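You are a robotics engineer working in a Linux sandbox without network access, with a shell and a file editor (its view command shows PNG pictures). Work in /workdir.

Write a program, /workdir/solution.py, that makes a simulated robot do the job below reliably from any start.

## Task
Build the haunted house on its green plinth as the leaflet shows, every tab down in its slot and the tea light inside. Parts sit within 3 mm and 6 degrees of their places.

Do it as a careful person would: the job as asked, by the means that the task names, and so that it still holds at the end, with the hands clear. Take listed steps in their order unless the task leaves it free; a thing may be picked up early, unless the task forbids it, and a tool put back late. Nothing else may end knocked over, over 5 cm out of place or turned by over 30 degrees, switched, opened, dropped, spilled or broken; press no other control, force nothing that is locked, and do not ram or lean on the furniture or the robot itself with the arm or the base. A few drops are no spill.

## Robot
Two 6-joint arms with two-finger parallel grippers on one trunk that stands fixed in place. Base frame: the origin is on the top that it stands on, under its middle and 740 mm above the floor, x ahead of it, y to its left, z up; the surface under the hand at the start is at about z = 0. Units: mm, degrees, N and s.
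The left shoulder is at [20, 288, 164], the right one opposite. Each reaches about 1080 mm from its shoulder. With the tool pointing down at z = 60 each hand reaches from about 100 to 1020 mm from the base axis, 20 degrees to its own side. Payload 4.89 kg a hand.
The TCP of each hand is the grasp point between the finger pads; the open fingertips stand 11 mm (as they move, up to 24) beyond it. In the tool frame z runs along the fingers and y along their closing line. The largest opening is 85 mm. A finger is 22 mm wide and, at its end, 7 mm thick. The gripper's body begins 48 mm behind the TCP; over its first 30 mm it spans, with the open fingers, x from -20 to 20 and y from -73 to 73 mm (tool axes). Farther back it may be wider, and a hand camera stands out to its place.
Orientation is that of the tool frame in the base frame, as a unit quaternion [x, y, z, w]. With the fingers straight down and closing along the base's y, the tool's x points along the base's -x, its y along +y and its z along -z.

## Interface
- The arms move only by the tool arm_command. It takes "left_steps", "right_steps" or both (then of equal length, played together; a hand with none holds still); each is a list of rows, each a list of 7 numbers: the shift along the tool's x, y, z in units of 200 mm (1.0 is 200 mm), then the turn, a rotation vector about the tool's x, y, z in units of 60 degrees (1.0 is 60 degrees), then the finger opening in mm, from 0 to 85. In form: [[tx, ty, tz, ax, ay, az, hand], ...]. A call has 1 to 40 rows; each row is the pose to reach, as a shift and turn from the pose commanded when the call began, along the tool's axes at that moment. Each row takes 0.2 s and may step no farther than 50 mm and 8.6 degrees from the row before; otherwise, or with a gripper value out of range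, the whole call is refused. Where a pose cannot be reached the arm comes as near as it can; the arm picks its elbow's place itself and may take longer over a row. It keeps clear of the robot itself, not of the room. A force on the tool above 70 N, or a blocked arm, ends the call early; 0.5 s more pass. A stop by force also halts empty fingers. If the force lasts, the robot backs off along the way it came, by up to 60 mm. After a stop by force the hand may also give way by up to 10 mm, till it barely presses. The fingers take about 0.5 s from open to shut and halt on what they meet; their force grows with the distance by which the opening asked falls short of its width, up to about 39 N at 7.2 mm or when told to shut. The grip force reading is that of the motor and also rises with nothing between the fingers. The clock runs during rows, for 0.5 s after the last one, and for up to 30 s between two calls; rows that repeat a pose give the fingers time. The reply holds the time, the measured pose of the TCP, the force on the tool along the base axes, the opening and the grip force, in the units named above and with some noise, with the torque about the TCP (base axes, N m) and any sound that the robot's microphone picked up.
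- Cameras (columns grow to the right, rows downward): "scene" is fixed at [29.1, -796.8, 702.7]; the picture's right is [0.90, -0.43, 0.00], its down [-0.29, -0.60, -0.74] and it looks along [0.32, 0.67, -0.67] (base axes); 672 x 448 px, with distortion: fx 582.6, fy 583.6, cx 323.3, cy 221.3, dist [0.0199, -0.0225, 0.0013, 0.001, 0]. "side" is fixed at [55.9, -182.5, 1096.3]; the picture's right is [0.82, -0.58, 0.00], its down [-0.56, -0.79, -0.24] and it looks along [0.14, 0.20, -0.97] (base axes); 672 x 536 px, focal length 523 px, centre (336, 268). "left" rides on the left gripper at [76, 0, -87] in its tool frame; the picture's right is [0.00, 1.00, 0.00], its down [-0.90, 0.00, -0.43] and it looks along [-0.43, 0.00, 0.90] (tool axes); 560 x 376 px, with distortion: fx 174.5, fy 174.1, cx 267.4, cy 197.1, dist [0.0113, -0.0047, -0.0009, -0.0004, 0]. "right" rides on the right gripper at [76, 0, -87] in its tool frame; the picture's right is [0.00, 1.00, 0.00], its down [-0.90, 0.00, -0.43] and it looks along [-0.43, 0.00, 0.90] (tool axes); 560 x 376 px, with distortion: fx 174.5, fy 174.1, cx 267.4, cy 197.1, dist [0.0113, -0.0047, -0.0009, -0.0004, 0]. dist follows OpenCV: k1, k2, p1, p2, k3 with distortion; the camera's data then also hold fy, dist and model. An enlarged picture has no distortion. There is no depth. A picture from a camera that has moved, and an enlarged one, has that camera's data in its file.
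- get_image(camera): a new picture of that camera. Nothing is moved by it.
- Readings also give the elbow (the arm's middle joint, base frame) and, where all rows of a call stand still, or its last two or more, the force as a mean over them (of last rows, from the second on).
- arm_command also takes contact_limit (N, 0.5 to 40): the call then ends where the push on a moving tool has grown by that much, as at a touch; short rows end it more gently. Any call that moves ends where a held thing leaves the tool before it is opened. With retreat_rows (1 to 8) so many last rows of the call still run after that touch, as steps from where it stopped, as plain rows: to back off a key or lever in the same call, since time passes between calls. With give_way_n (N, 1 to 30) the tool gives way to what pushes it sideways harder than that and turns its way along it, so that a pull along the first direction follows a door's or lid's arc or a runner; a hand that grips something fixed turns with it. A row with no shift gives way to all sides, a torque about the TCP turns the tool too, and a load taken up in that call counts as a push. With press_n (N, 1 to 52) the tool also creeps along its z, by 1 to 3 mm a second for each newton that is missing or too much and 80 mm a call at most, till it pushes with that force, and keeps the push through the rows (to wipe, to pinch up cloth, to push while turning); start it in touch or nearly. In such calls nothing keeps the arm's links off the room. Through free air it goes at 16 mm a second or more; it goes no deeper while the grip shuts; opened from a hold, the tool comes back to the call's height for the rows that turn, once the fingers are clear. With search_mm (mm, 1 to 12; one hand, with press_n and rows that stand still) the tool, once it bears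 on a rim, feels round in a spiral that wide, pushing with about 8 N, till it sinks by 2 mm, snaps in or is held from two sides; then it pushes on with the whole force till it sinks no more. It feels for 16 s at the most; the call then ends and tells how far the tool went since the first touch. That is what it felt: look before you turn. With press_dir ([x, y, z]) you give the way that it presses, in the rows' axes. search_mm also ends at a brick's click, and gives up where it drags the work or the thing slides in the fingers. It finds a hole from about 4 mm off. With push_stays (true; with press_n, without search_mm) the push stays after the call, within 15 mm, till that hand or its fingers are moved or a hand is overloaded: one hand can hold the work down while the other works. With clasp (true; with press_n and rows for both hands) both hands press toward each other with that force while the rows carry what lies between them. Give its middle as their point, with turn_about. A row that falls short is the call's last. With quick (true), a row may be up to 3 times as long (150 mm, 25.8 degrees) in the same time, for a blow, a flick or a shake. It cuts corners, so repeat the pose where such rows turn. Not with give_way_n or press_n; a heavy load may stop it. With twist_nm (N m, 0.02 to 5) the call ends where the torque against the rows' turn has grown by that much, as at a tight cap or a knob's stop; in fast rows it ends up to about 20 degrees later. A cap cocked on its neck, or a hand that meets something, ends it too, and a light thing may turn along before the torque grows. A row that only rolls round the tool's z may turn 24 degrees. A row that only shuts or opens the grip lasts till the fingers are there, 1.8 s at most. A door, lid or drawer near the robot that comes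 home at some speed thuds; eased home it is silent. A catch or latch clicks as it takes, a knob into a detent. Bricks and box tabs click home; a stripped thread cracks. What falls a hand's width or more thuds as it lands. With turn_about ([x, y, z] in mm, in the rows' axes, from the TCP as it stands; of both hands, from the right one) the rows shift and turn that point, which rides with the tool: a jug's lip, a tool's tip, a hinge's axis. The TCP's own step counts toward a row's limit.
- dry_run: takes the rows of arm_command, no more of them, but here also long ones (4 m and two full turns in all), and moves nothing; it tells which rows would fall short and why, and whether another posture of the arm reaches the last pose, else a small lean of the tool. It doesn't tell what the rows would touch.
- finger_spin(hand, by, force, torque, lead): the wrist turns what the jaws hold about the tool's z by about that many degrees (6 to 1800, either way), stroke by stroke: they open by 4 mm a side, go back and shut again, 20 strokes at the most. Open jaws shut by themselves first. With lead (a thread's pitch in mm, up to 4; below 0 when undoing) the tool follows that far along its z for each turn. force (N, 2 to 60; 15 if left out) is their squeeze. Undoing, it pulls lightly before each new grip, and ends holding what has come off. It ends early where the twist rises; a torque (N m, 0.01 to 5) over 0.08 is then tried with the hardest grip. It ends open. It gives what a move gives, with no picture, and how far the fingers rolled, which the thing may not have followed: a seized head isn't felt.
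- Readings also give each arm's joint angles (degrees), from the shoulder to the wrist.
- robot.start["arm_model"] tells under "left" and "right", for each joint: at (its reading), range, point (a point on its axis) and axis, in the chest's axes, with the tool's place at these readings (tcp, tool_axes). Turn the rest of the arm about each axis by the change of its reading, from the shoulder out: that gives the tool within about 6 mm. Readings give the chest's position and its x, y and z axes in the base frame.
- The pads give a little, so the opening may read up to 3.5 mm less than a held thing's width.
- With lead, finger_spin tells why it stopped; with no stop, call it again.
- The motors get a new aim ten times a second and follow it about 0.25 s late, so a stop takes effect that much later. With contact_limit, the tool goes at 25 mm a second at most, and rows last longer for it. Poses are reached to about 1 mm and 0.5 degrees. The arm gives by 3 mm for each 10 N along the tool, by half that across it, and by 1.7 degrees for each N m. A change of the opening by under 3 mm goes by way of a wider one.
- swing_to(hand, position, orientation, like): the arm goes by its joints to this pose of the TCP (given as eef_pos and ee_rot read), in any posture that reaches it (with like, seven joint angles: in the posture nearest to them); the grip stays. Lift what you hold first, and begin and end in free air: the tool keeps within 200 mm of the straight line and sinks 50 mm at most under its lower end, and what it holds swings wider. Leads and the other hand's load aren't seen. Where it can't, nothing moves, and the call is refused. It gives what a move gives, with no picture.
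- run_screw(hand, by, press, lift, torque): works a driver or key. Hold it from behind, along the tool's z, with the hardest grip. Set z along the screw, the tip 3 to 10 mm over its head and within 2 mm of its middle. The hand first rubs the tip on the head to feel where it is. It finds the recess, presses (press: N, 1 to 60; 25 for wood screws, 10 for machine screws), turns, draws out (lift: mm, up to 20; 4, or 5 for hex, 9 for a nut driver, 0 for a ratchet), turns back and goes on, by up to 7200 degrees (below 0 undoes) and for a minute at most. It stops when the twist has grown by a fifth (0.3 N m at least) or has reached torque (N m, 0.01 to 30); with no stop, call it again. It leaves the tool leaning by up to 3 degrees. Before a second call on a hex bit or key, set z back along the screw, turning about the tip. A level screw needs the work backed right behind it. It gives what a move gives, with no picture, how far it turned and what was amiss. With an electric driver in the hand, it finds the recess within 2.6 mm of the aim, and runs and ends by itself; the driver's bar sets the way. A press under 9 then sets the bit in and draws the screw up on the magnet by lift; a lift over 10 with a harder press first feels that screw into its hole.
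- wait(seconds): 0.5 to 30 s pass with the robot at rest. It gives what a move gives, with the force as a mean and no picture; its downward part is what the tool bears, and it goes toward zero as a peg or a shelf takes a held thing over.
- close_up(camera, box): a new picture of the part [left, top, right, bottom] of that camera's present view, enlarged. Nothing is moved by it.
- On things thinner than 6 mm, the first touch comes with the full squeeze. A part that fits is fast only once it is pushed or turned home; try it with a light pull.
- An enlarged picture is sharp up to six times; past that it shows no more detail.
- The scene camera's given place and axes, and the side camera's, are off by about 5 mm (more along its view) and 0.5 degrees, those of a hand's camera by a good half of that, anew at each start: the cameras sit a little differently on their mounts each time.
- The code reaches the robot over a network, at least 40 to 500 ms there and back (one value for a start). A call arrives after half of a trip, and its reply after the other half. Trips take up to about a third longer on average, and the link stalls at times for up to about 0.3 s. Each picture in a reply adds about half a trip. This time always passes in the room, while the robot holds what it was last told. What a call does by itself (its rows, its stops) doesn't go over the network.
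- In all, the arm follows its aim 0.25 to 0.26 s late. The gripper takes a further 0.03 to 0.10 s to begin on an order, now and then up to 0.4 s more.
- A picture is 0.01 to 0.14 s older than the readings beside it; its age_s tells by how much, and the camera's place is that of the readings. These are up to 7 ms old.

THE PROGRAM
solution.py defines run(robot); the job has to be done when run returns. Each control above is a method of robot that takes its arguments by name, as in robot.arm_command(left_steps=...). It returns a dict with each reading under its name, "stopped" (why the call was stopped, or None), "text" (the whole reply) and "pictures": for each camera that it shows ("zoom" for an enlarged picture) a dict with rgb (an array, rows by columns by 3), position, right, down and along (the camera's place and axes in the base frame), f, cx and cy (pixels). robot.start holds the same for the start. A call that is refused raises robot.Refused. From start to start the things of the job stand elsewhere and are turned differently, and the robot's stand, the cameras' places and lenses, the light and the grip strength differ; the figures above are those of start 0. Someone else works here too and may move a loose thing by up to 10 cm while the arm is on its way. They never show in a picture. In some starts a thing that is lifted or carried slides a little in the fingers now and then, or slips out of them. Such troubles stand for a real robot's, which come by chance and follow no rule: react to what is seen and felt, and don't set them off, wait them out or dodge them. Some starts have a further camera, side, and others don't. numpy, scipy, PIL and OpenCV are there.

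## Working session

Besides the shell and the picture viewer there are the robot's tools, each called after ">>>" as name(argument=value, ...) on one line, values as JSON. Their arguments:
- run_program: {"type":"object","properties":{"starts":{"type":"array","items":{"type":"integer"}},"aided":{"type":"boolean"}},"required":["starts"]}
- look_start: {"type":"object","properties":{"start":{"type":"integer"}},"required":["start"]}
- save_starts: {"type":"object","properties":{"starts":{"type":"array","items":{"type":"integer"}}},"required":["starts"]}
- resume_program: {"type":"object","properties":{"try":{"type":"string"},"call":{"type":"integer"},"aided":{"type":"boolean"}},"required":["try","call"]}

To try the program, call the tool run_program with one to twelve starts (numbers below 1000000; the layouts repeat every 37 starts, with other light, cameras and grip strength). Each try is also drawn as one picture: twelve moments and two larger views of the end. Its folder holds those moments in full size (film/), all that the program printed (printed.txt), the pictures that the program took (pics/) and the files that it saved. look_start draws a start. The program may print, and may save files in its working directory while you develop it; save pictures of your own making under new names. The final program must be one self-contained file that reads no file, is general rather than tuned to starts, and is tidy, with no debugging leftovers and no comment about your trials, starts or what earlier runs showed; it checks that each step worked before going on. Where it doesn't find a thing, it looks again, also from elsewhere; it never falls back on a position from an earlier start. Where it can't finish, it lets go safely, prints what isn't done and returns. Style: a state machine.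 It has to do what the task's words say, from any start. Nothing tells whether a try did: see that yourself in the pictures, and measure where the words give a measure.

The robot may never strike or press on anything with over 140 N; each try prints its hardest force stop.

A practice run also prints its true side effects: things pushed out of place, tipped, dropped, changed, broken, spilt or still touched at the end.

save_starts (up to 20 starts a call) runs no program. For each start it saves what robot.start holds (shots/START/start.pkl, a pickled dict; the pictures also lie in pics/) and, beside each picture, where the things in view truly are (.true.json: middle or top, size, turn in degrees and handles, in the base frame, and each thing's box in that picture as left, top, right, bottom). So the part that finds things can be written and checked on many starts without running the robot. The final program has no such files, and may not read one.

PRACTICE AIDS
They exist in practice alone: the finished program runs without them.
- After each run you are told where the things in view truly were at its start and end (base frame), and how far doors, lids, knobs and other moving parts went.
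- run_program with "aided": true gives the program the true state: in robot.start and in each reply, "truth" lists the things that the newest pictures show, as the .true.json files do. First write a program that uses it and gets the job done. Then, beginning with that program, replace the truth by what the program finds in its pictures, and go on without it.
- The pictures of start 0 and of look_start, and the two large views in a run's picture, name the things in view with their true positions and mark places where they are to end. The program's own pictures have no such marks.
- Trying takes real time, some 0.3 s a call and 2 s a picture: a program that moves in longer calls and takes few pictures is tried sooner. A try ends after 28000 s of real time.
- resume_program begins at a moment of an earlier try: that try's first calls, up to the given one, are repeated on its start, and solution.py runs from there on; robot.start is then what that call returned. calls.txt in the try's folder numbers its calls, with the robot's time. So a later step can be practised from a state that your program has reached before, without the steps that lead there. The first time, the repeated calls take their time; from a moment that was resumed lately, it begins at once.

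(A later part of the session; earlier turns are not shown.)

```bash
cd /workdir && cat src/p9_build.py
```

```text
# ----------------------------------------------------------------------------------------------------------------------
# The state machine
# ----------------------------------------------------------------------------------------------------------------------

class State(Enum):
    SURVEY = auto()
    NEXT_STEP = auto()
    LOCATE = auto()
    PICK = auto()
    PUSH = auto()
    HAND_OVER = auto()
    CARRY = auto()
    LOWER = auto()
    SEAT = auto()
    RELEASE = auto()
    CHECK = auto()
    REVIEW = auto()
    RECOVER = auto()
    PUT_DOWN = auto()
    STOP = auto()
    DONE = auto()


MOST_TRIES = 8  # how often a state may be entered for one part
MOST_TRIES_IN_HAND = 3
# Parts that pass close by built ones come down a little beside their seats, by this much along the plinth's x and y.
STAND_OFF = {LEFT_WALL: (0, -6), RIGHT_WALL: (0, -6), DOOR_GABLE: (0, -6), GHOST: (8, 0), TREE: (8, 0)}


class Builder:
    """Each state is a method that does its work, checks it and returns the next state, or raises a Setback."""

    def __init__(self, robot):
        self.hands = left, right = Hand(robot, "left", 1), Hand(robot, "right", -1)
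        left.other, right.other = right, left
        self.scene = Scene()
        self.driver = Driver(self.scene)
        self.finder = Finder(self.scene, self.driver, self.hands)
        self.planner = Planner(self.scene, self.hands)
        self.kind = self.hand = self.grasp = self.variant = self.trouble = None
        self.watched = self.reviewed = False
        self.tried, self.misses, self.tries_in_hand = [], 0, 0

    def run(self):
        state, entries = State.SURVEY, Counter()
        while state is not State.DONE:
            entries[self.kind, state] += 1
            if entries[self.kind, state] > MOST_TRIES * (1 + (state in (State.PICK, State.CARRY, State.RECOVER))):
                state = State.STOP
            try:
                state = getattr(self, state.name.lower())()
            except Exception as trouble:  # a Setback or anything unforeseen: the hands must not be left as they are
                state, self.trouble = State.RECOVER, trouble

    # What the states share

    @property
    def part(self):
        return self.scene.parts[self.kind]

    @property
    def grasp_as_held(self):
        return replace(self.grasp, pose=inverse(self.hand.load.pose))

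    @property
    def sinking(self):
        """How far the part goes down from its first possible touch to its seat."""
        return TAB_DEPTH if self.kind.tab else RING_HEIGHT

    def goal(self, lift=0.0, stand_off=False):
        """The pose of the part over its seat."""
        hemmed_in = self.kind in (LEFT_WALL, RIGHT_WALL) and DOOR_GABLE in self.scene.plinth.seats
        aside = np.multiply(STAND_OFF.get(self.kind, (0, 0)), stand_off and not hemmed_in)
        return self.scene.plinth.pose @ shift(*aside, lift) @ self.variant

    def tool_for(self, pose):
        return pose @ inverse(self.hand.load.pose)

    def offset(self):
        """The held part's shift and turn from its seat, at its foot."""
        foot = shift(z=-TAB_DEPTH * bool(self.kind.tab))
        return untwist(inverse(self.goal() @ foot) @ self.hand.held.pose @ foot)

    def waiting_pose(self):
        """A low pose near its seat at which the held part has room to spare, and from which it can come in level."""
        hand, choices = self.hand, []
        asides = np.array([shift(), *(shift(*place) for radius in (20, 40) for place in arc(radius, 0, 315, 8))])
        for lift in range(50, 200, 30):
            over = self.tool_for(self.goal(lift, True))
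            for aside in asides:
                room = self.scene.room(hand.posture_at(np.array([aside @ over, *line(aside @ over, over, 10)])))
                if room.min() >= min(room[-1], 8):
                    choices.append((lift / 15 + length(aside[:3, 3]) / 30 - min(room[0], 20), aside @ over))
        return min(choices, key=lambda choice: choice[0])[1] @ hand.load.pose

    def watch(self, tool, then=()):
        """Takes the free hand's camera to where it sees the held part with the tool at a pose; says whether it did."""
        points = apply(tool, self.hand.load.points)
        return any(self.driver.face(self.hand.other, points, slants, distance, facing=tool[:3, 1], beside=[tool, *then])
                   for slants, distance in (((42, 60), 270), ((35, 50, 65), 350)))

    def pictures(self, points, margin):
        return [hand.photograph(points, margin) for hand in (self.hand, self.hand.other)[:1 + self.watched]]

    def pictures_on_plinth(self, body):
        """Pictures of a body over or in its seat, placed by the plinth."""
        plinth = self.scene.plinth
        round_seat = np.clip(rectangle(110, 110, *self.kind.seat[:2, 3]), (-105, -80), (105, 80))
        pictures = self.pictures(np.concatenate([body.points, apply(plinth.pose, np.c_[round_seat, np.zeros(4)])]), 8)
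        self.finder.anchor(pictures, [body])
        return pictures

    def take(self, hand, grasp, pose):
        """From a hand's place before a part: looks at it once more, comes in and closes the fingers on it."""
        upright, clear = np.abs(pose[2, :3]), grasp.depth + 25
        match = fit(self.kind.shape, pose, [hand.photograph(apply(pose, self.kind.shape.points), 15)],
                    np.r_[1.5 - upright, 0.5 + 0.5 * upright], self.scene.kit(self.part))
        if not match:
            raise Setback("it is no longer where it was")
        tool, before = match.pose @ grasp.pose, hand.aim
        if hand.move(tool @ shift(z=-clear)) and hand.move(tool @ shift(z=-2), 10, contact_limit=5):
            hand.settle(tool, 0.6)
            hand.set_grip(0)
        if hand.grip > 0 or not -4.0 < hand.opening - grasp.width < 2.0:
            hand.let_go(grasp.opening, length(before[:3, 3] - hand.aim[:3, 3]))
            raise Setback("the fingers did not get hold of it")
        error = untwist(inverse(hand.pose) @ tool) * (1, 0, 1, 0, 1, 0)
        hand.load = Body(self.kind.shape, twist(error) @ inverse(grasp.pose))
        self.hand, self.grasp = hand, grasp

    def align(self, lift, tolerance):
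        """Lines the part up over its seat, by as many small moves as the arm's coarse steps need."""
        for attempt in range(6):
            if not self.hand.move(self.tool_for(self.goal(lift + 0.7 * (attempt % 3))), 5.0, contact_limit=6):
                raise Setback("it met something over its seat")
            x, y, _, _, _, yaw = np.abs(self.offset())
            if x < 0.8 and y + np.radians(yaw) * self.kind.tab < tolerance + 0.06 * attempt:
                break
            foot = self.goal(lift - TAB_DEPTH * bool(self.kind.tab))
            self.hand.aim = foot @ twist(self.offset() * (0.5, 0.5, 0, 0, 0, 0.5)) @ inverse(foot) @ self.hand.aim

    # The states

    def survey(self):
        self.finder.survey()
        return State.NEXT_STEP

    def next_step(self):
        self.kind = next((kind for kind in STEPS if kind not in self.scene.plinth.seats), None)
        if self.kind in (ROOF, None) and not self.reviewed:
            return State.REVIEW
        return State.LOCATE if self.kind else State.STOP

    def locate(self):
        self.hand = None
        if not self.finder.examine(self.kind):
            raise Setback("it was not found")
        seat = self.scene.seat_taken(self.kind, self.part.pose)
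        if seat is None:
            return State.PICK
        self.scene.plinth.seats[self.kind] = seat
        return State.NEXT_STEP

    def pick(self):
        if self.misses >= 2 and not self.scene.stand_of(self.kind):
            return State.PUSH
        while not (plan := self.planner.picking(self.kind, self.tried)):
            if not self.scene.flatten_cloths(self.part):
                return State.PUSH
        self.hand, self.tries_in_hand = plan.hand, 0
        hand, grasp, tool = plan.hand, plan.grasp, plan.pose @ plan.grasp.pose
        self.tried.append((hand.side, tool))
        self.driver.open_to(hand, grasp.opening)
        if not (self.driver.go(hand, tool @ shift(z=-grasp.depth - 25), ways_near(tool, grasp))
                and hand.reaches([tool @ shift(z=1), shift(z=20) @ tool, shift(z=60) @ tool])):
            self.tried += [(hand.side, tool)] * 2
            self.trouble = "the hand did not get to it"
            self.driver.rest(hand)
            return State.PICK
        self.misses += 1
        self.take(hand, grasp, plan.pose)
        self.misses = 0
        self.scene.take_out(self.kind)
        self.scene.restore_cloths()
        self.finder.searched, self.finder.doubted = [], []
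        free = shift(z=20) @ hand.aim
        if not hand.follow([*line(hand.aim, free, 5), *line(free, shift(z=40) @ free, 14)]):
            raise Setback("it did not come free")
        return State.CARRY if plan.direct else State.HAND_OVER

    def push(self):
        """Pushes a part that the fingers cannot get hold of to free table, with the shut fingertips."""
        self.misses = 0
        if self.scene.stand_of(self.kind) or not self.finder.examine(self.kind, SURE_SUPPORT):
            raise Setback("no grasp has room")
        hand, start, move = self.planner.pushing(self.kind)
        self.hand = hand
        self.driver.open_to(hand, 0.0)
        if not (self.driver.go(hand, shift(z=50) @ start, [start, move @ start]) and hand.move(start, contact_limit=4)):
            raise Setback("the hand did not get to it")
        hand.move(shift(z=-11) @ start, 2, contact_limit=3)
        hand.move(shift(z=1.5) @ hand.aim)
        hand.move(move @ hand.aim, 10, contact_limit=6)
        self.part.pose = move @ self.part.pose
        return State.RECOVER

    def hand_over(self):
        """Passes the part to the other hand, which takes it as its seat needs."""
        giver, taker = self.hand, self.hand.other
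        self.watched = self.watch(giver.aim)
        self.finder.measure_load(giver, self.pictures(giver.held.points, 30))
        held = self.grasp_as_held
        plan = self.planner.handover(giver, self.kind, held)
        if not plan:
            return State.PUT_DOWN
        self.driver.open_to(taker, plan.grasp.opening)
        self.watched = True
        if not (self.driver.go(giver, self.tool_for(plan.pose))
                and self.driver.go_alone(taker, plan.pose @ plan.grasp.pose @ shift(z=-HANDOVER_BACK))):
            raise Setback("the hands did not get together")
        self.finder.measure_load(giver, self.pictures(giver.held.points, 20))
        if length(giver.held.points - apply(plan.pose, self.kind.shape.points)).max() > 12:
            return State.HAND_OVER
        self.take(taker, plan.grasp, giver.held.pose)
        if not giver.let_go(held.opening, HANDOVER_BACK):
            raise Setback("the fingers did not come clear")
        return State.CARRY

    def carry(self):
        """Brings the part near its seat, and measures how it sits in the fingers."""
        hand, scene = self.hand, self.scene
        plan = self.planner.seating(hand, self.kind, self.grasp_as_held)
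        if not plan:
            return State.HAND_OVER
        self.variant = inverse(scene.plinth.pose) @ plan.pose
        waiting, ways = self.waiting_pose(), ways_near(self.tool_for(plan.pose), self.grasp)
        if not self.driver.go(hand, self.tool_for(waiting), ways):
            raise Setback("the hand did not get to its seat")
        self.watched = self.watch(hand.aim, ways)
        self.finder.measure_load(hand, self.pictures_on_plinth(hand.held))
        slid = length(hand.held.points - apply(waiting, self.kind.shape.points)).max() > 6
        return State.CARRY if slid else State.LOWER

    def lower(self):
        """Brings the part just over its seat, and measures it against the plinth."""
        hand, low = self.hand, self.tool_for(self.goal(self.sinking + 15, True))
        self.watched |= self.watch(low, ways_near(self.tool_for(self.goal()), self.grasp))
        if not hand.follow([*line(hand.aim, at_height(low, hand.aim[2, 3])),
                            *line(at_height(low, hand.aim[2, 3]), low, 15)], contact_limit=5):
            raise Setback("it met something on its way down")
        self.finder.measure_load(hand, self.pictures_on_plinth(hand.held))
        return State.SEAT

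    def seat(self):
        hand, tab = self.hand, self.kind.tab
        force = 9 if tab else 4
        self.align(self.sinking + 2.5, 0.3 if tab else 0.5)
        hand.press_down(4, 8)
        hand.bear_down(force)
        if tab and self.offset()[2] > TAB_DEPTH - 2.5:
            hand.press_down(8, 2, search_mm=3)
            hand.bear_down(force)
        if 1.5 < self.offset()[2] < self.sinking - 2.5:
            hand.press_down(2 * force, 4)
            self.finder.measure_load(hand, self.pictures_on_plinth(hand.held))
        if self.offset()[2] > 2.0:
            raise Setback("it does not go down into its seat")
        return State.RELEASE

    def release(self):
        self.scene.plinth.seats[self.kind], self.part.pose, self.reviewed = self.variant, self.goal(), False
        if not self.hand.let_go(self.grasp.opening, self.grasp.depth + 25):
            raise Setback("the fingers did not come clear")
        return State.CHECK

    def check(self):
        match, in_place = self.finder.measure_seated(self.kind, self.pictures_on_plinth(self.part))
        return State.NEXT_STEP if match and in_place else State.REVIEW

    def review(self):
        """Looks at what is built, as far as the roof leaves it within reach. What is amiss counts as not built."""
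        plinth, self.hand = self.scene.plinth, None
        pictures = self.finder.close_views(Body(plinth.loaded_shape, plinth.pose).points, 3, 320.0)
        self.finder.anchor(pictures)
        for kind in STEPS[STEPS.index(ROOF) * (ROOF in plinth.seats):]:
            if kind in plinth.seats:
                match, in_place = self.finder.measure_seated(kind, pictures)
                if match.count > 60 and (match.support < 0.4 or match.support > 0.65 and not in_place):
                    self.scene.take_out(kind, match.pose)
                    self.trouble = f"the {kind.name} is not in its place"
        self.reviewed = True
        return State.NEXT_STEP

    def recover(self):
        """Backs away, looks at the table anew and takes the step up again from where things are."""
        if not self.finder.calibrated:
            return State.SURVEY
        hand, places = self.hand, []
        if hand:
            places.append(self.scene.plinth.centre if hand.load else hand.pose[:3, 3])
            if not hand.move(shift(z=np.clip(280 - hand.aim[2, 3], 1, 70)) @ hand.aim, 12, contact_limit=15):
                hand.move(hand.aim @ shift(z=-60), 12, contact_limit=15)
        if self.kind and not (hand and hand.load) and not self.scene.stand_of(self.kind):
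            places = self.finder.widen_search(self.part, places)
        self.finder.survey(places)
        if hand and hand.load:
            self.tries_in_hand += 1
            return State.CARRY if self.tries_in_hand < MOST_TRIES_IN_HAND else State.PUT_DOWN
        return State.REVIEW if self.scene.plinth.seats else State.NEXT_STEP

    def put_down(self):
        """Lays the held part on free table."""
        hand = self.hand
        if not any(self.driver.go(hand, pose) for pose in self.planner.setting_down(hand)[:20]):
            raise Setback("there is no free place to put it down")
        hand.move(shift(z=-40) @ hand.aim, 8, contact_limit=4)
        self.part.pose = hand.held.pose
        hand.let_go(max(self.grasp.opening, hand.opening + 10), self.grasp.depth + 25)
        return State.RECOVER

    def stop(self):
        """Lets go, takes the hands clear and tells how the job stands."""
        with suppress(Exception):
            if self.hand and self.hand.load:
                self.put_down()
        for hand in self.hands:
            with suppress(Exception):
                self.driver.rest(hand)
        missing = [kind.name for kind in STEPS if kind not in self.scene.plinth.seats]
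        print(f"Not done: {', '.join(missing)} ({self.trouble})." if missing else "The haunted house is built.")
        return State.DONE


def run(robot):
    Builder(robot).run()
```

```bash
cd /workdir && cat > dev/sheet.py <<'EOF'
import sys,glob,cv2,numpy as np
d,out=sys.argv[1:3]; lo,hi=(int(x) for x in sys.argv[3:5]); cols=int(sys.argv[5]) if len(sys.argv)>5 else 12
fs=[f for f in sorted(glob.glob(d+'/pics/*_zoom.png')) if lo<=int(f.split('/')[-1].split('_')[0])<=hi]
w=1800//cols; h=w*3//4; T=[]
for f in fs:
    im=cv2.imread(f); s=min(w/im.shape[1],h/im.shape[0]); im=cv2.resize(im,None,fx=s,fy=s,interpolation=cv2.INTER_AREA)[:h,:w]
    t=np.zeros((h,w,3),np.uint8); t[:im.shape[0],:im.shape[1]]=im
    cv2.putText(t,f.split('/')[-1].split('_')[0],(2,12),0,.45,(0,0,0),3); cv2.putText(t,f.split('/')[-1].split('_')[0],(2,12),0,.45,(0,255,255),1); T.append(t)
T+=[np.zeros((h,w,3),np.uint8)]*(-len(T)%cols)
cv2.imwrite(out,np.vstack([np.hstack(T[i:i+cols]) for i in range(0,len(T),cols)]))
EOF
python3 dev/sheet.py runs/037_start982 /tmp/s982.png 0 9999; python3 dev/sheet.py runs/036_start223 /tmp/s223.png 0 9999 14; for d in runs/036_* runs/037_*; do echo $d $(ls $d/pics/*zoom.png | wc -l) $(grep -c dry_run $d/calls.txt) $(md5sum < $d/solution.py); done
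```

```text
runs/036_start223 184 14 048cb743d08a45dae573e8cf3e4f3211 -
runs/036_start300 112 10 048cb743d08a45dae573e8cf3e4f3211 -
runs/036_start412 112 10 048cb743d08a45dae573e8cf3e4f3211 -
runs/036_start530 124 12 048cb743d08a45dae573e8cf3e4f3211 -
runs/036_start643 136 11 048cb743d08a45dae573e8cf3e4f3211 -
runs/036_start756 112 10 048cb743d08a45dae573e8cf3e4f3211 -
runs/037_start1096 112 10 048cb743d08a45dae573e8cf3e4f3211 -
runs/037_start1209 112 11 048cb743d08a45dae573e8cf3e4f3211 -
runs/037_start1320 136 12 048cb743d08a45dae573e8cf3e4f3211 -
runs/037_start1442 112 10 048cb743d08a45dae573e8cf3e4f3211 -
runs/037_start868 112 10 048cb743d08a45dae573e8cf3e4f3211 -
runs/037_start982 132 11 048cb743d08a45dae573e8cf3e4f3211 -
```

View /tmp/s982.png

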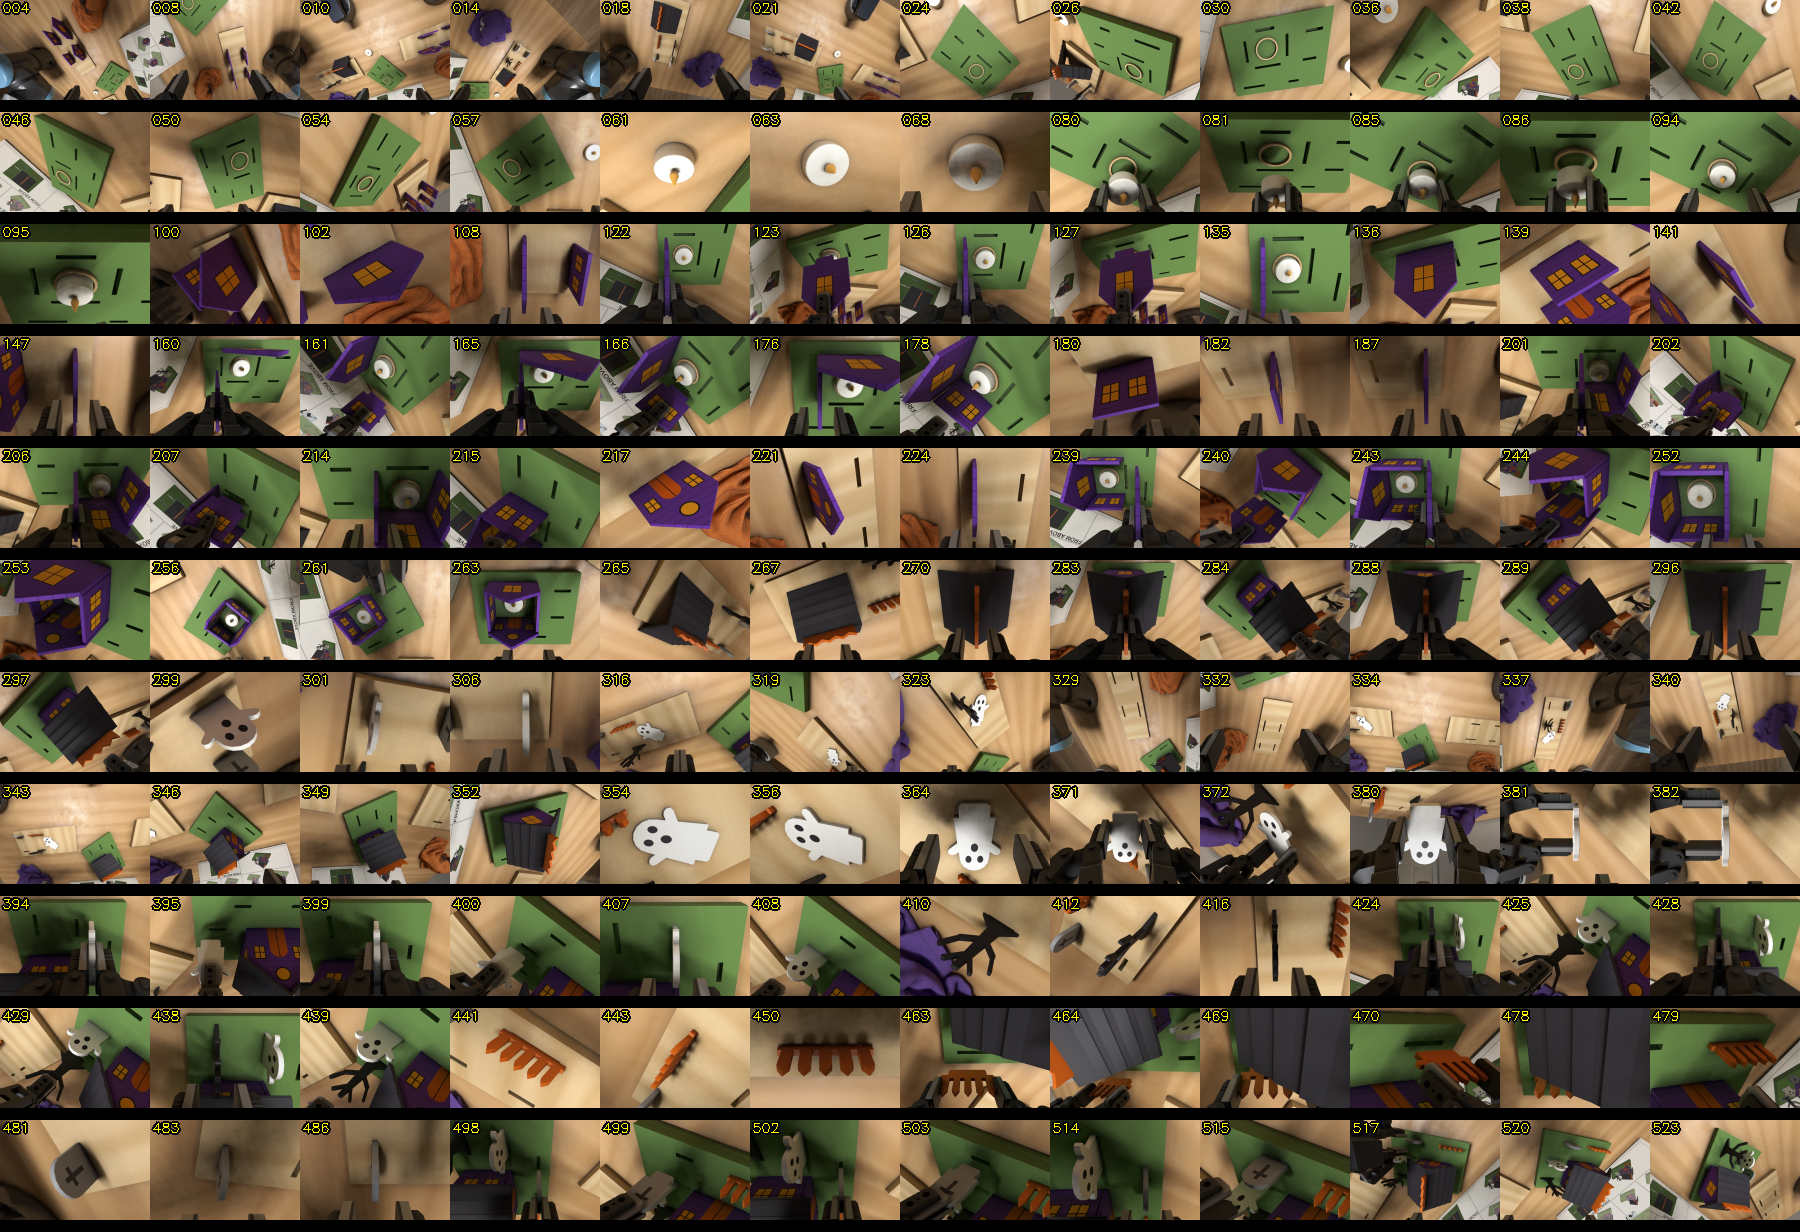

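View /tmp/s223.png

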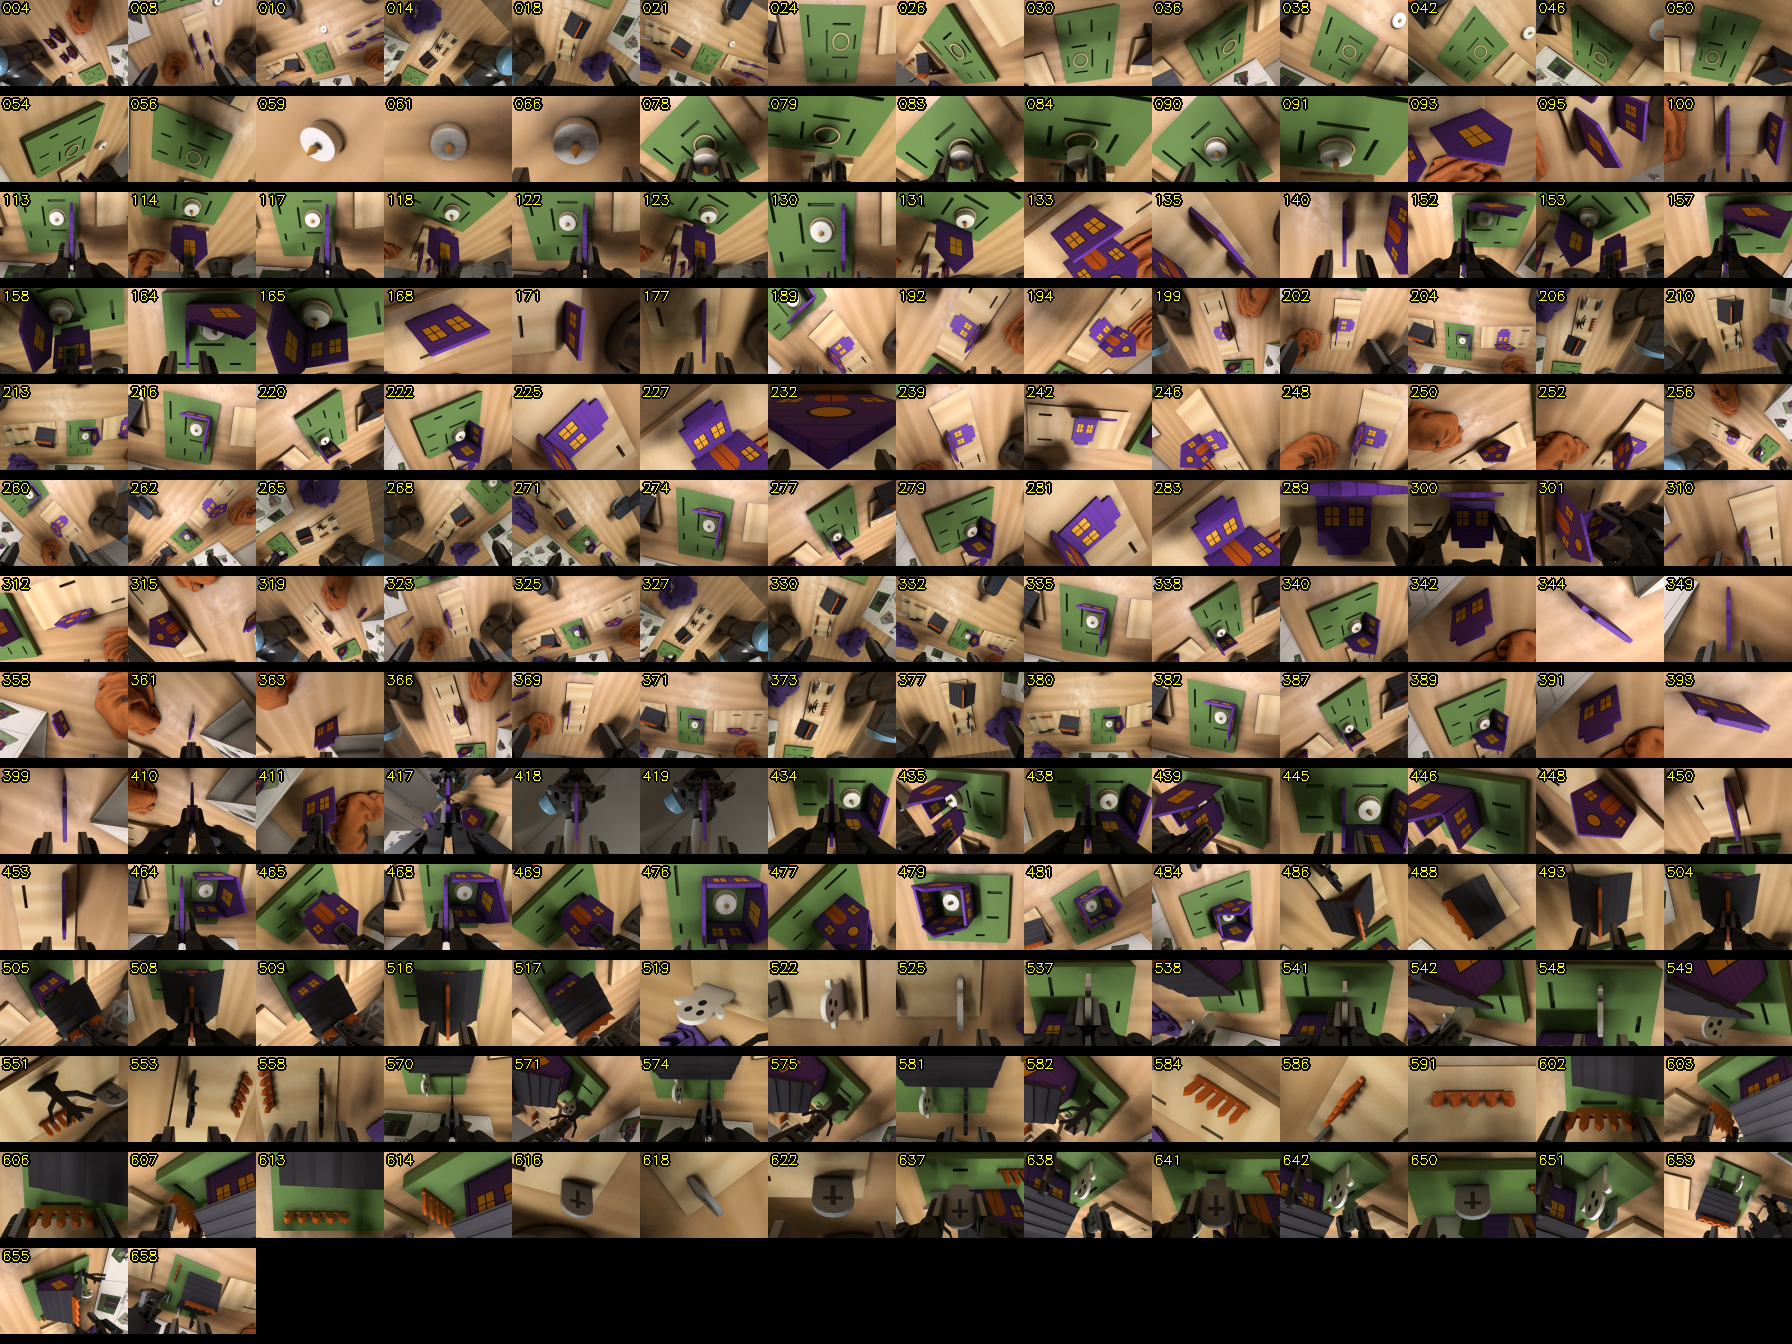

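```bash
cd /workdir && python3 dev/sheet.py runs/036_start530 /tmp/s530.png 58 9999 14; python3 dev/sheet.py runs/036_start643 /tmp/s643.png 58 9999 14; python3 dev/sheet.py runs/037_start1320 /tmp/s1320.png 58 9999 14; python3 dev/sheet.py runs/036_start223 /tmp/s223b.png 225 411 9
```

```text
(no output)
```

View /tmp/s530.png

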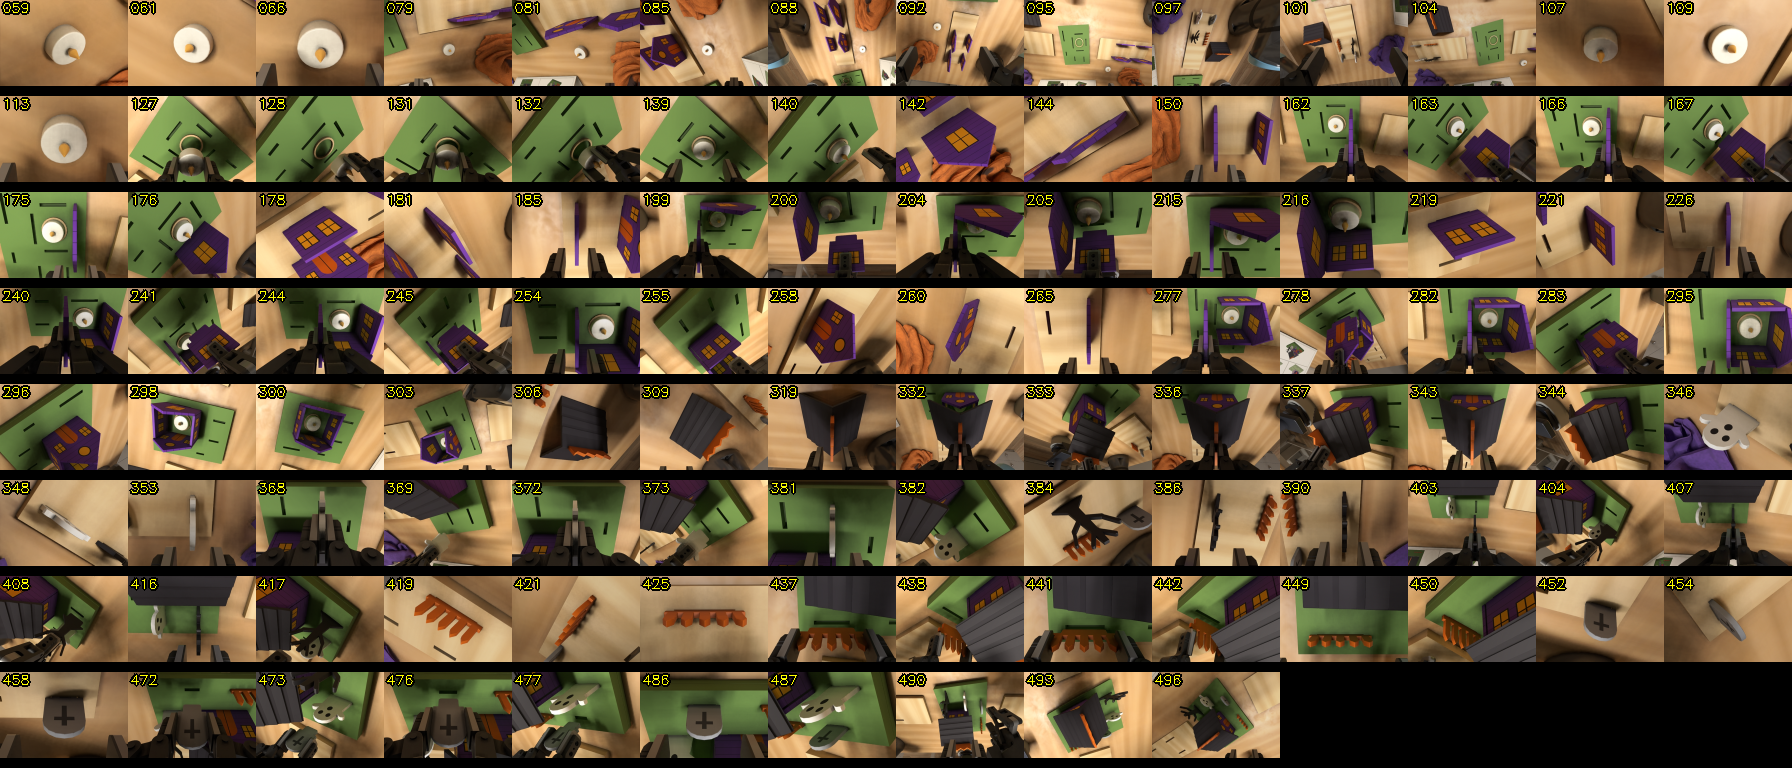

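View /tmp/s643.png

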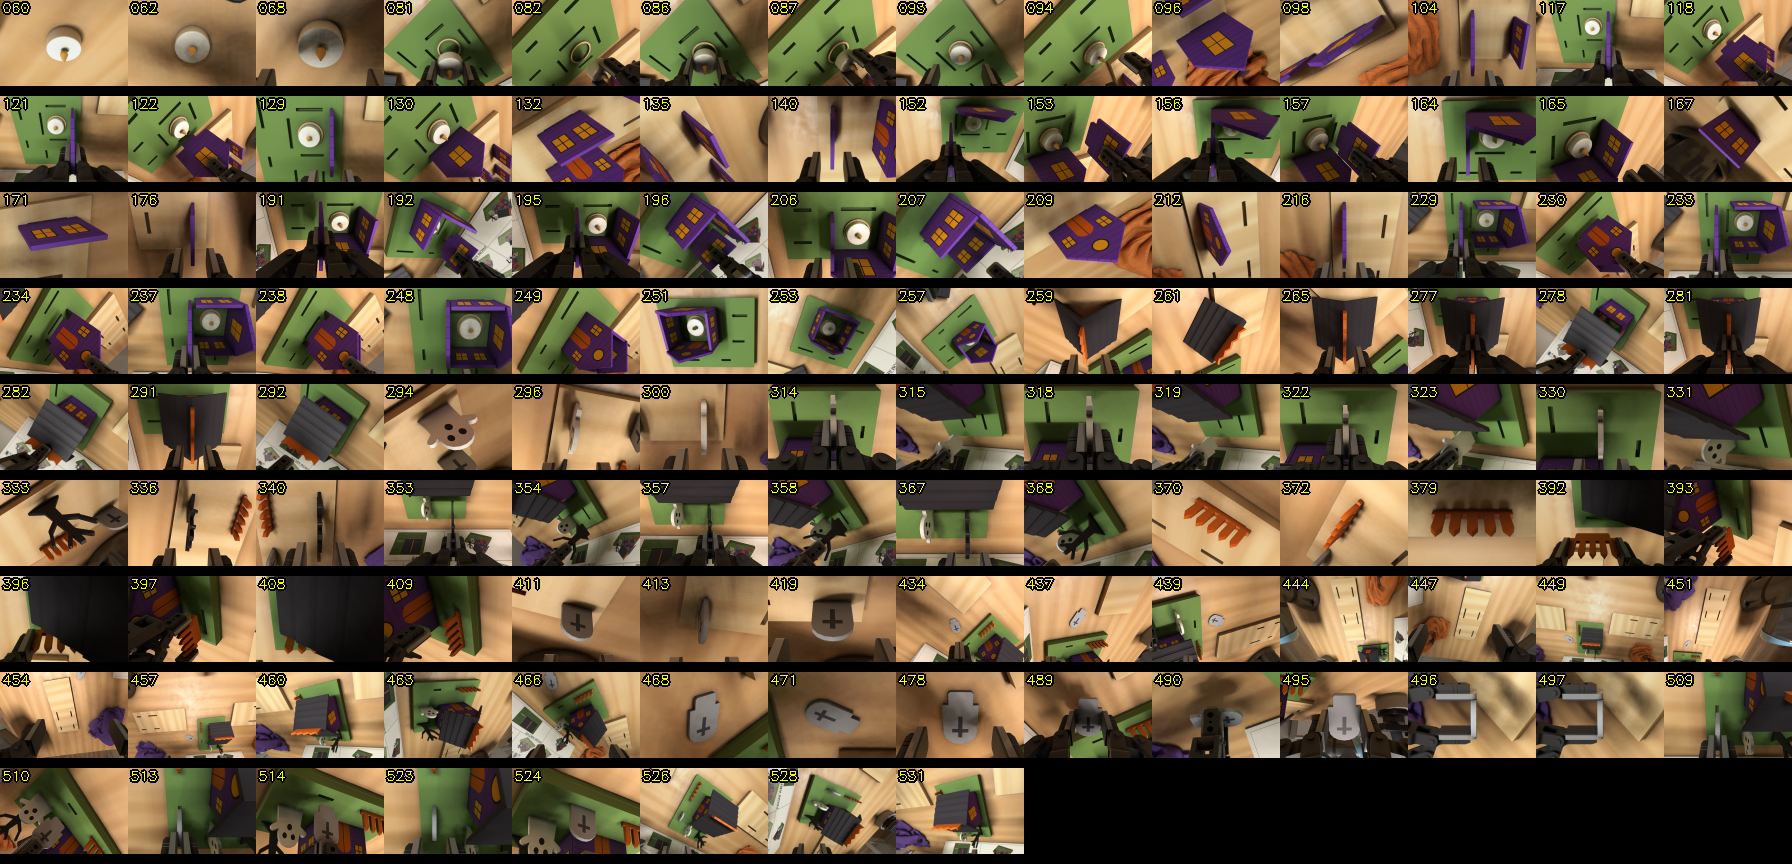

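View /tmp/s1320.png

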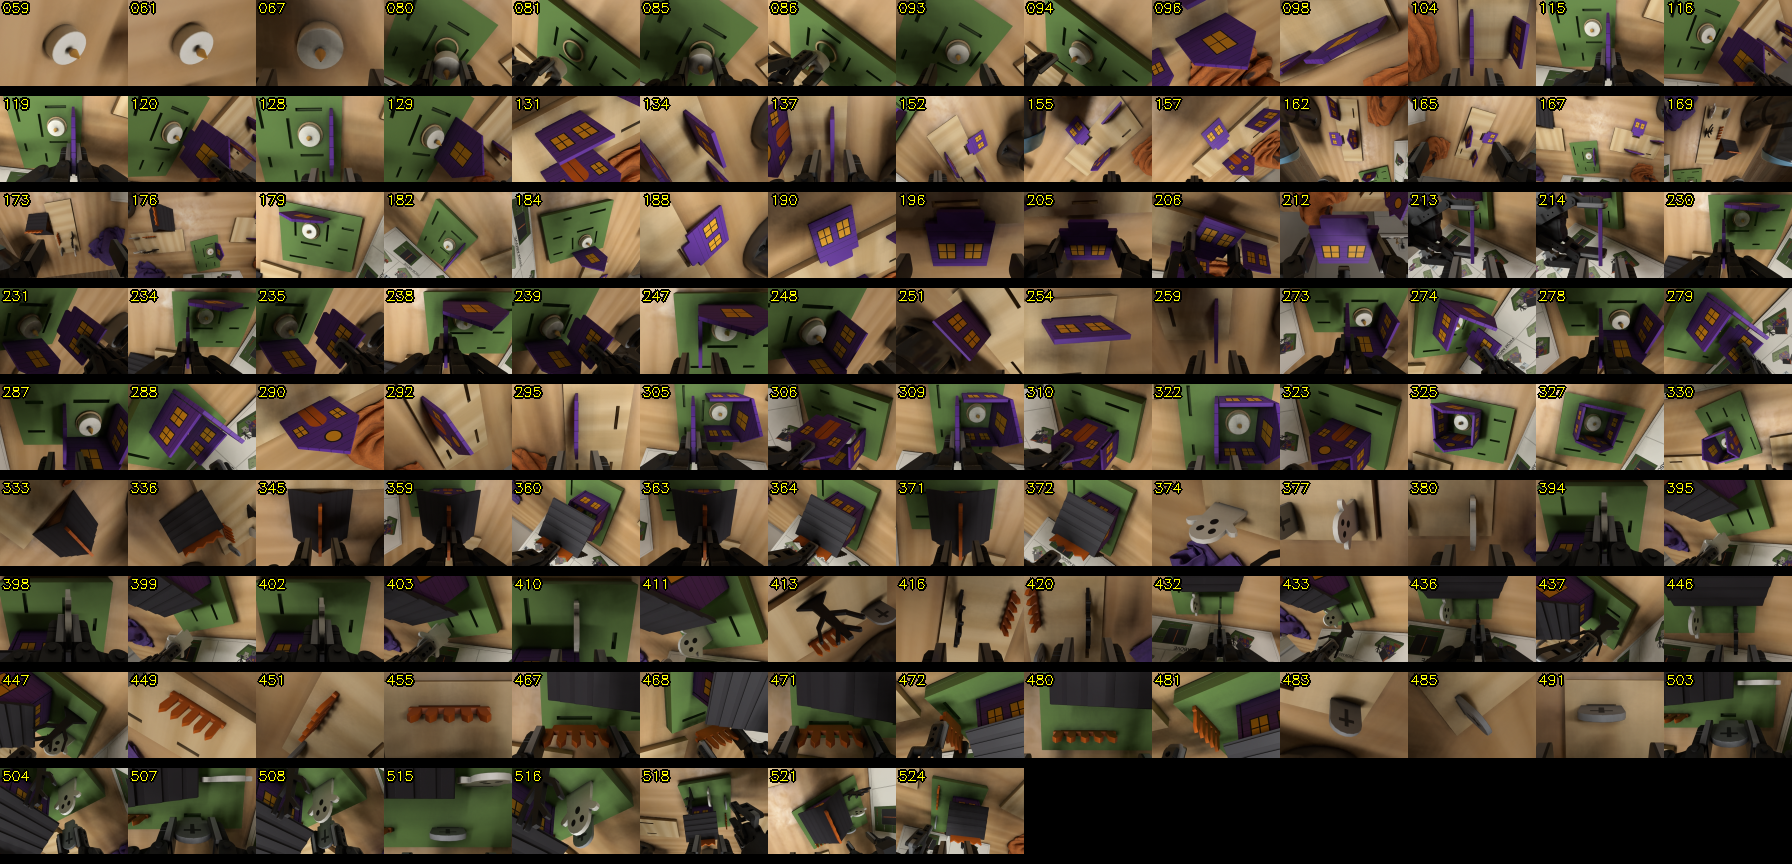

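View /tmp/s223b.png

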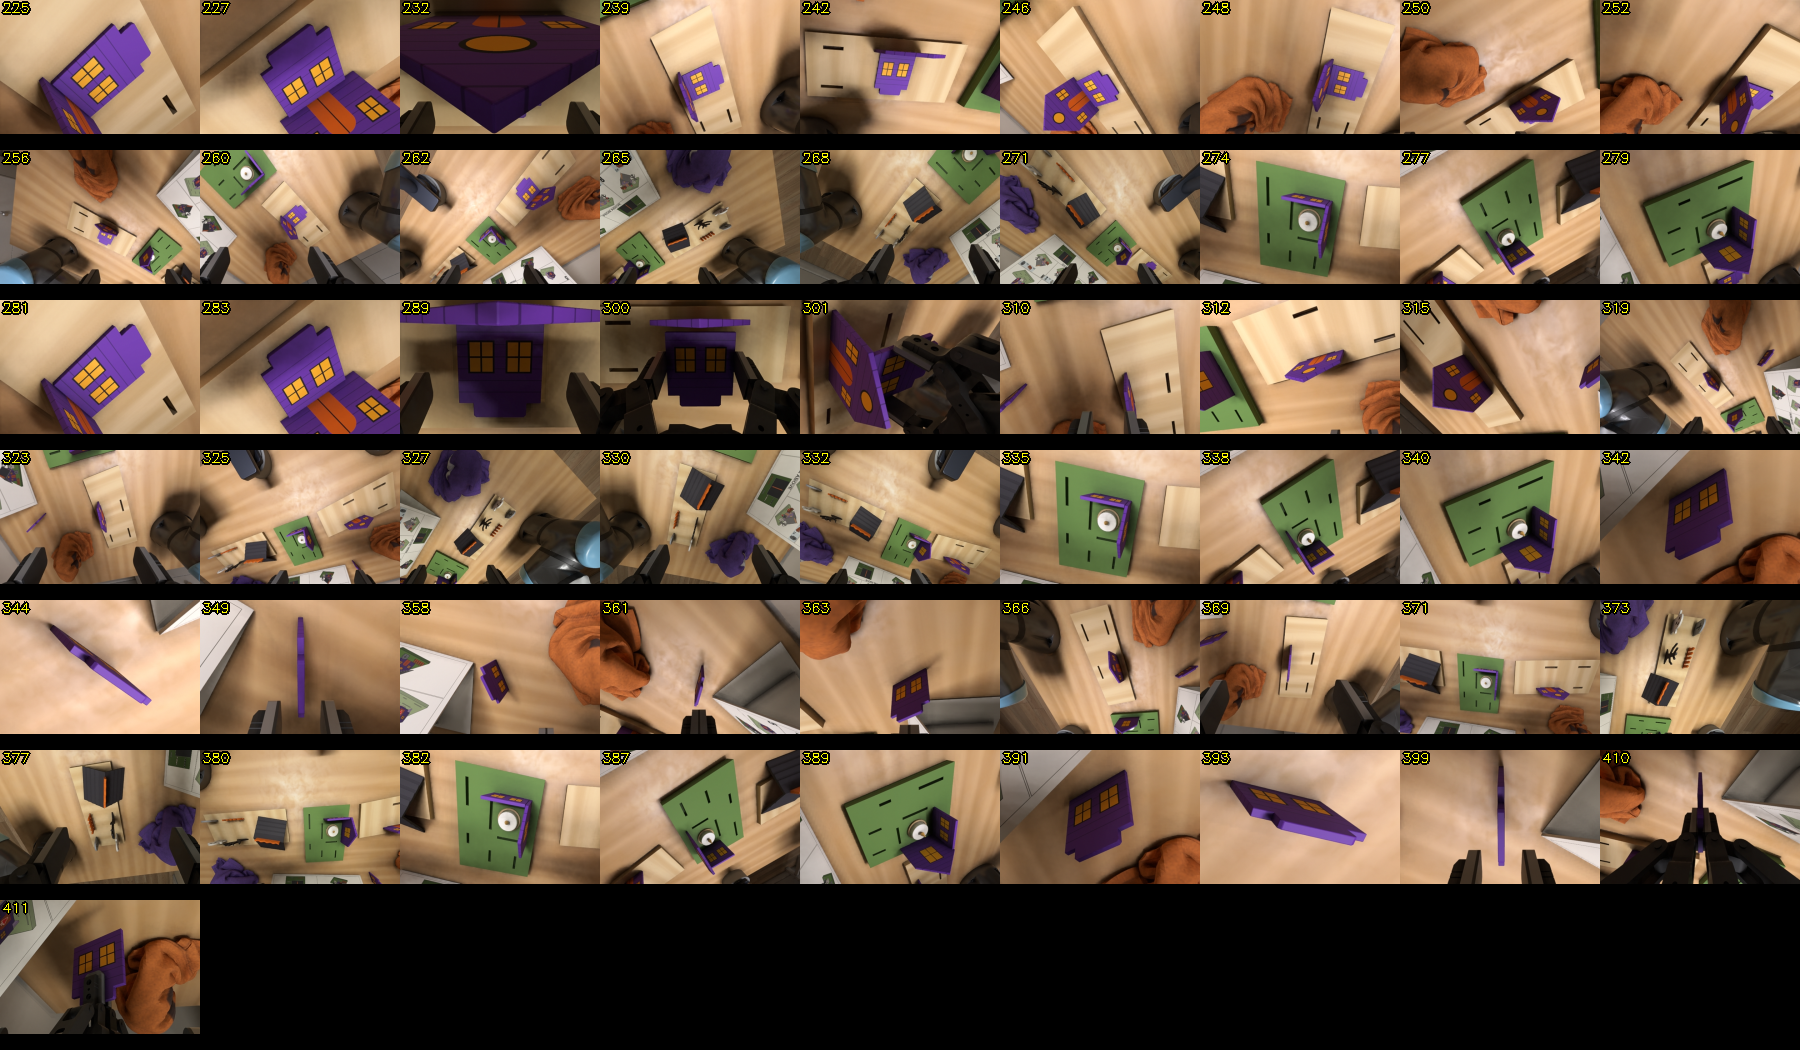

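```bash
cd /workdir && md5sum solution.py runs/037_start1442/solution.py && grep -n -i "truth\|trial\|debug\|pickle\|\bopen(\|imwrite\|imread\|np.load\|earlier run\|start [0-9]" solution.py; grep -h -i "lean\|knock\|drop" runs/036_*/printed.txt runs/037_*/printed.txt
```

```text
048cb743d08a45dae573e8cf3e4f3211  solution.py
048cb743d08a45dae573e8cf3e4f3211  runs/037_start1442/solution.py
```

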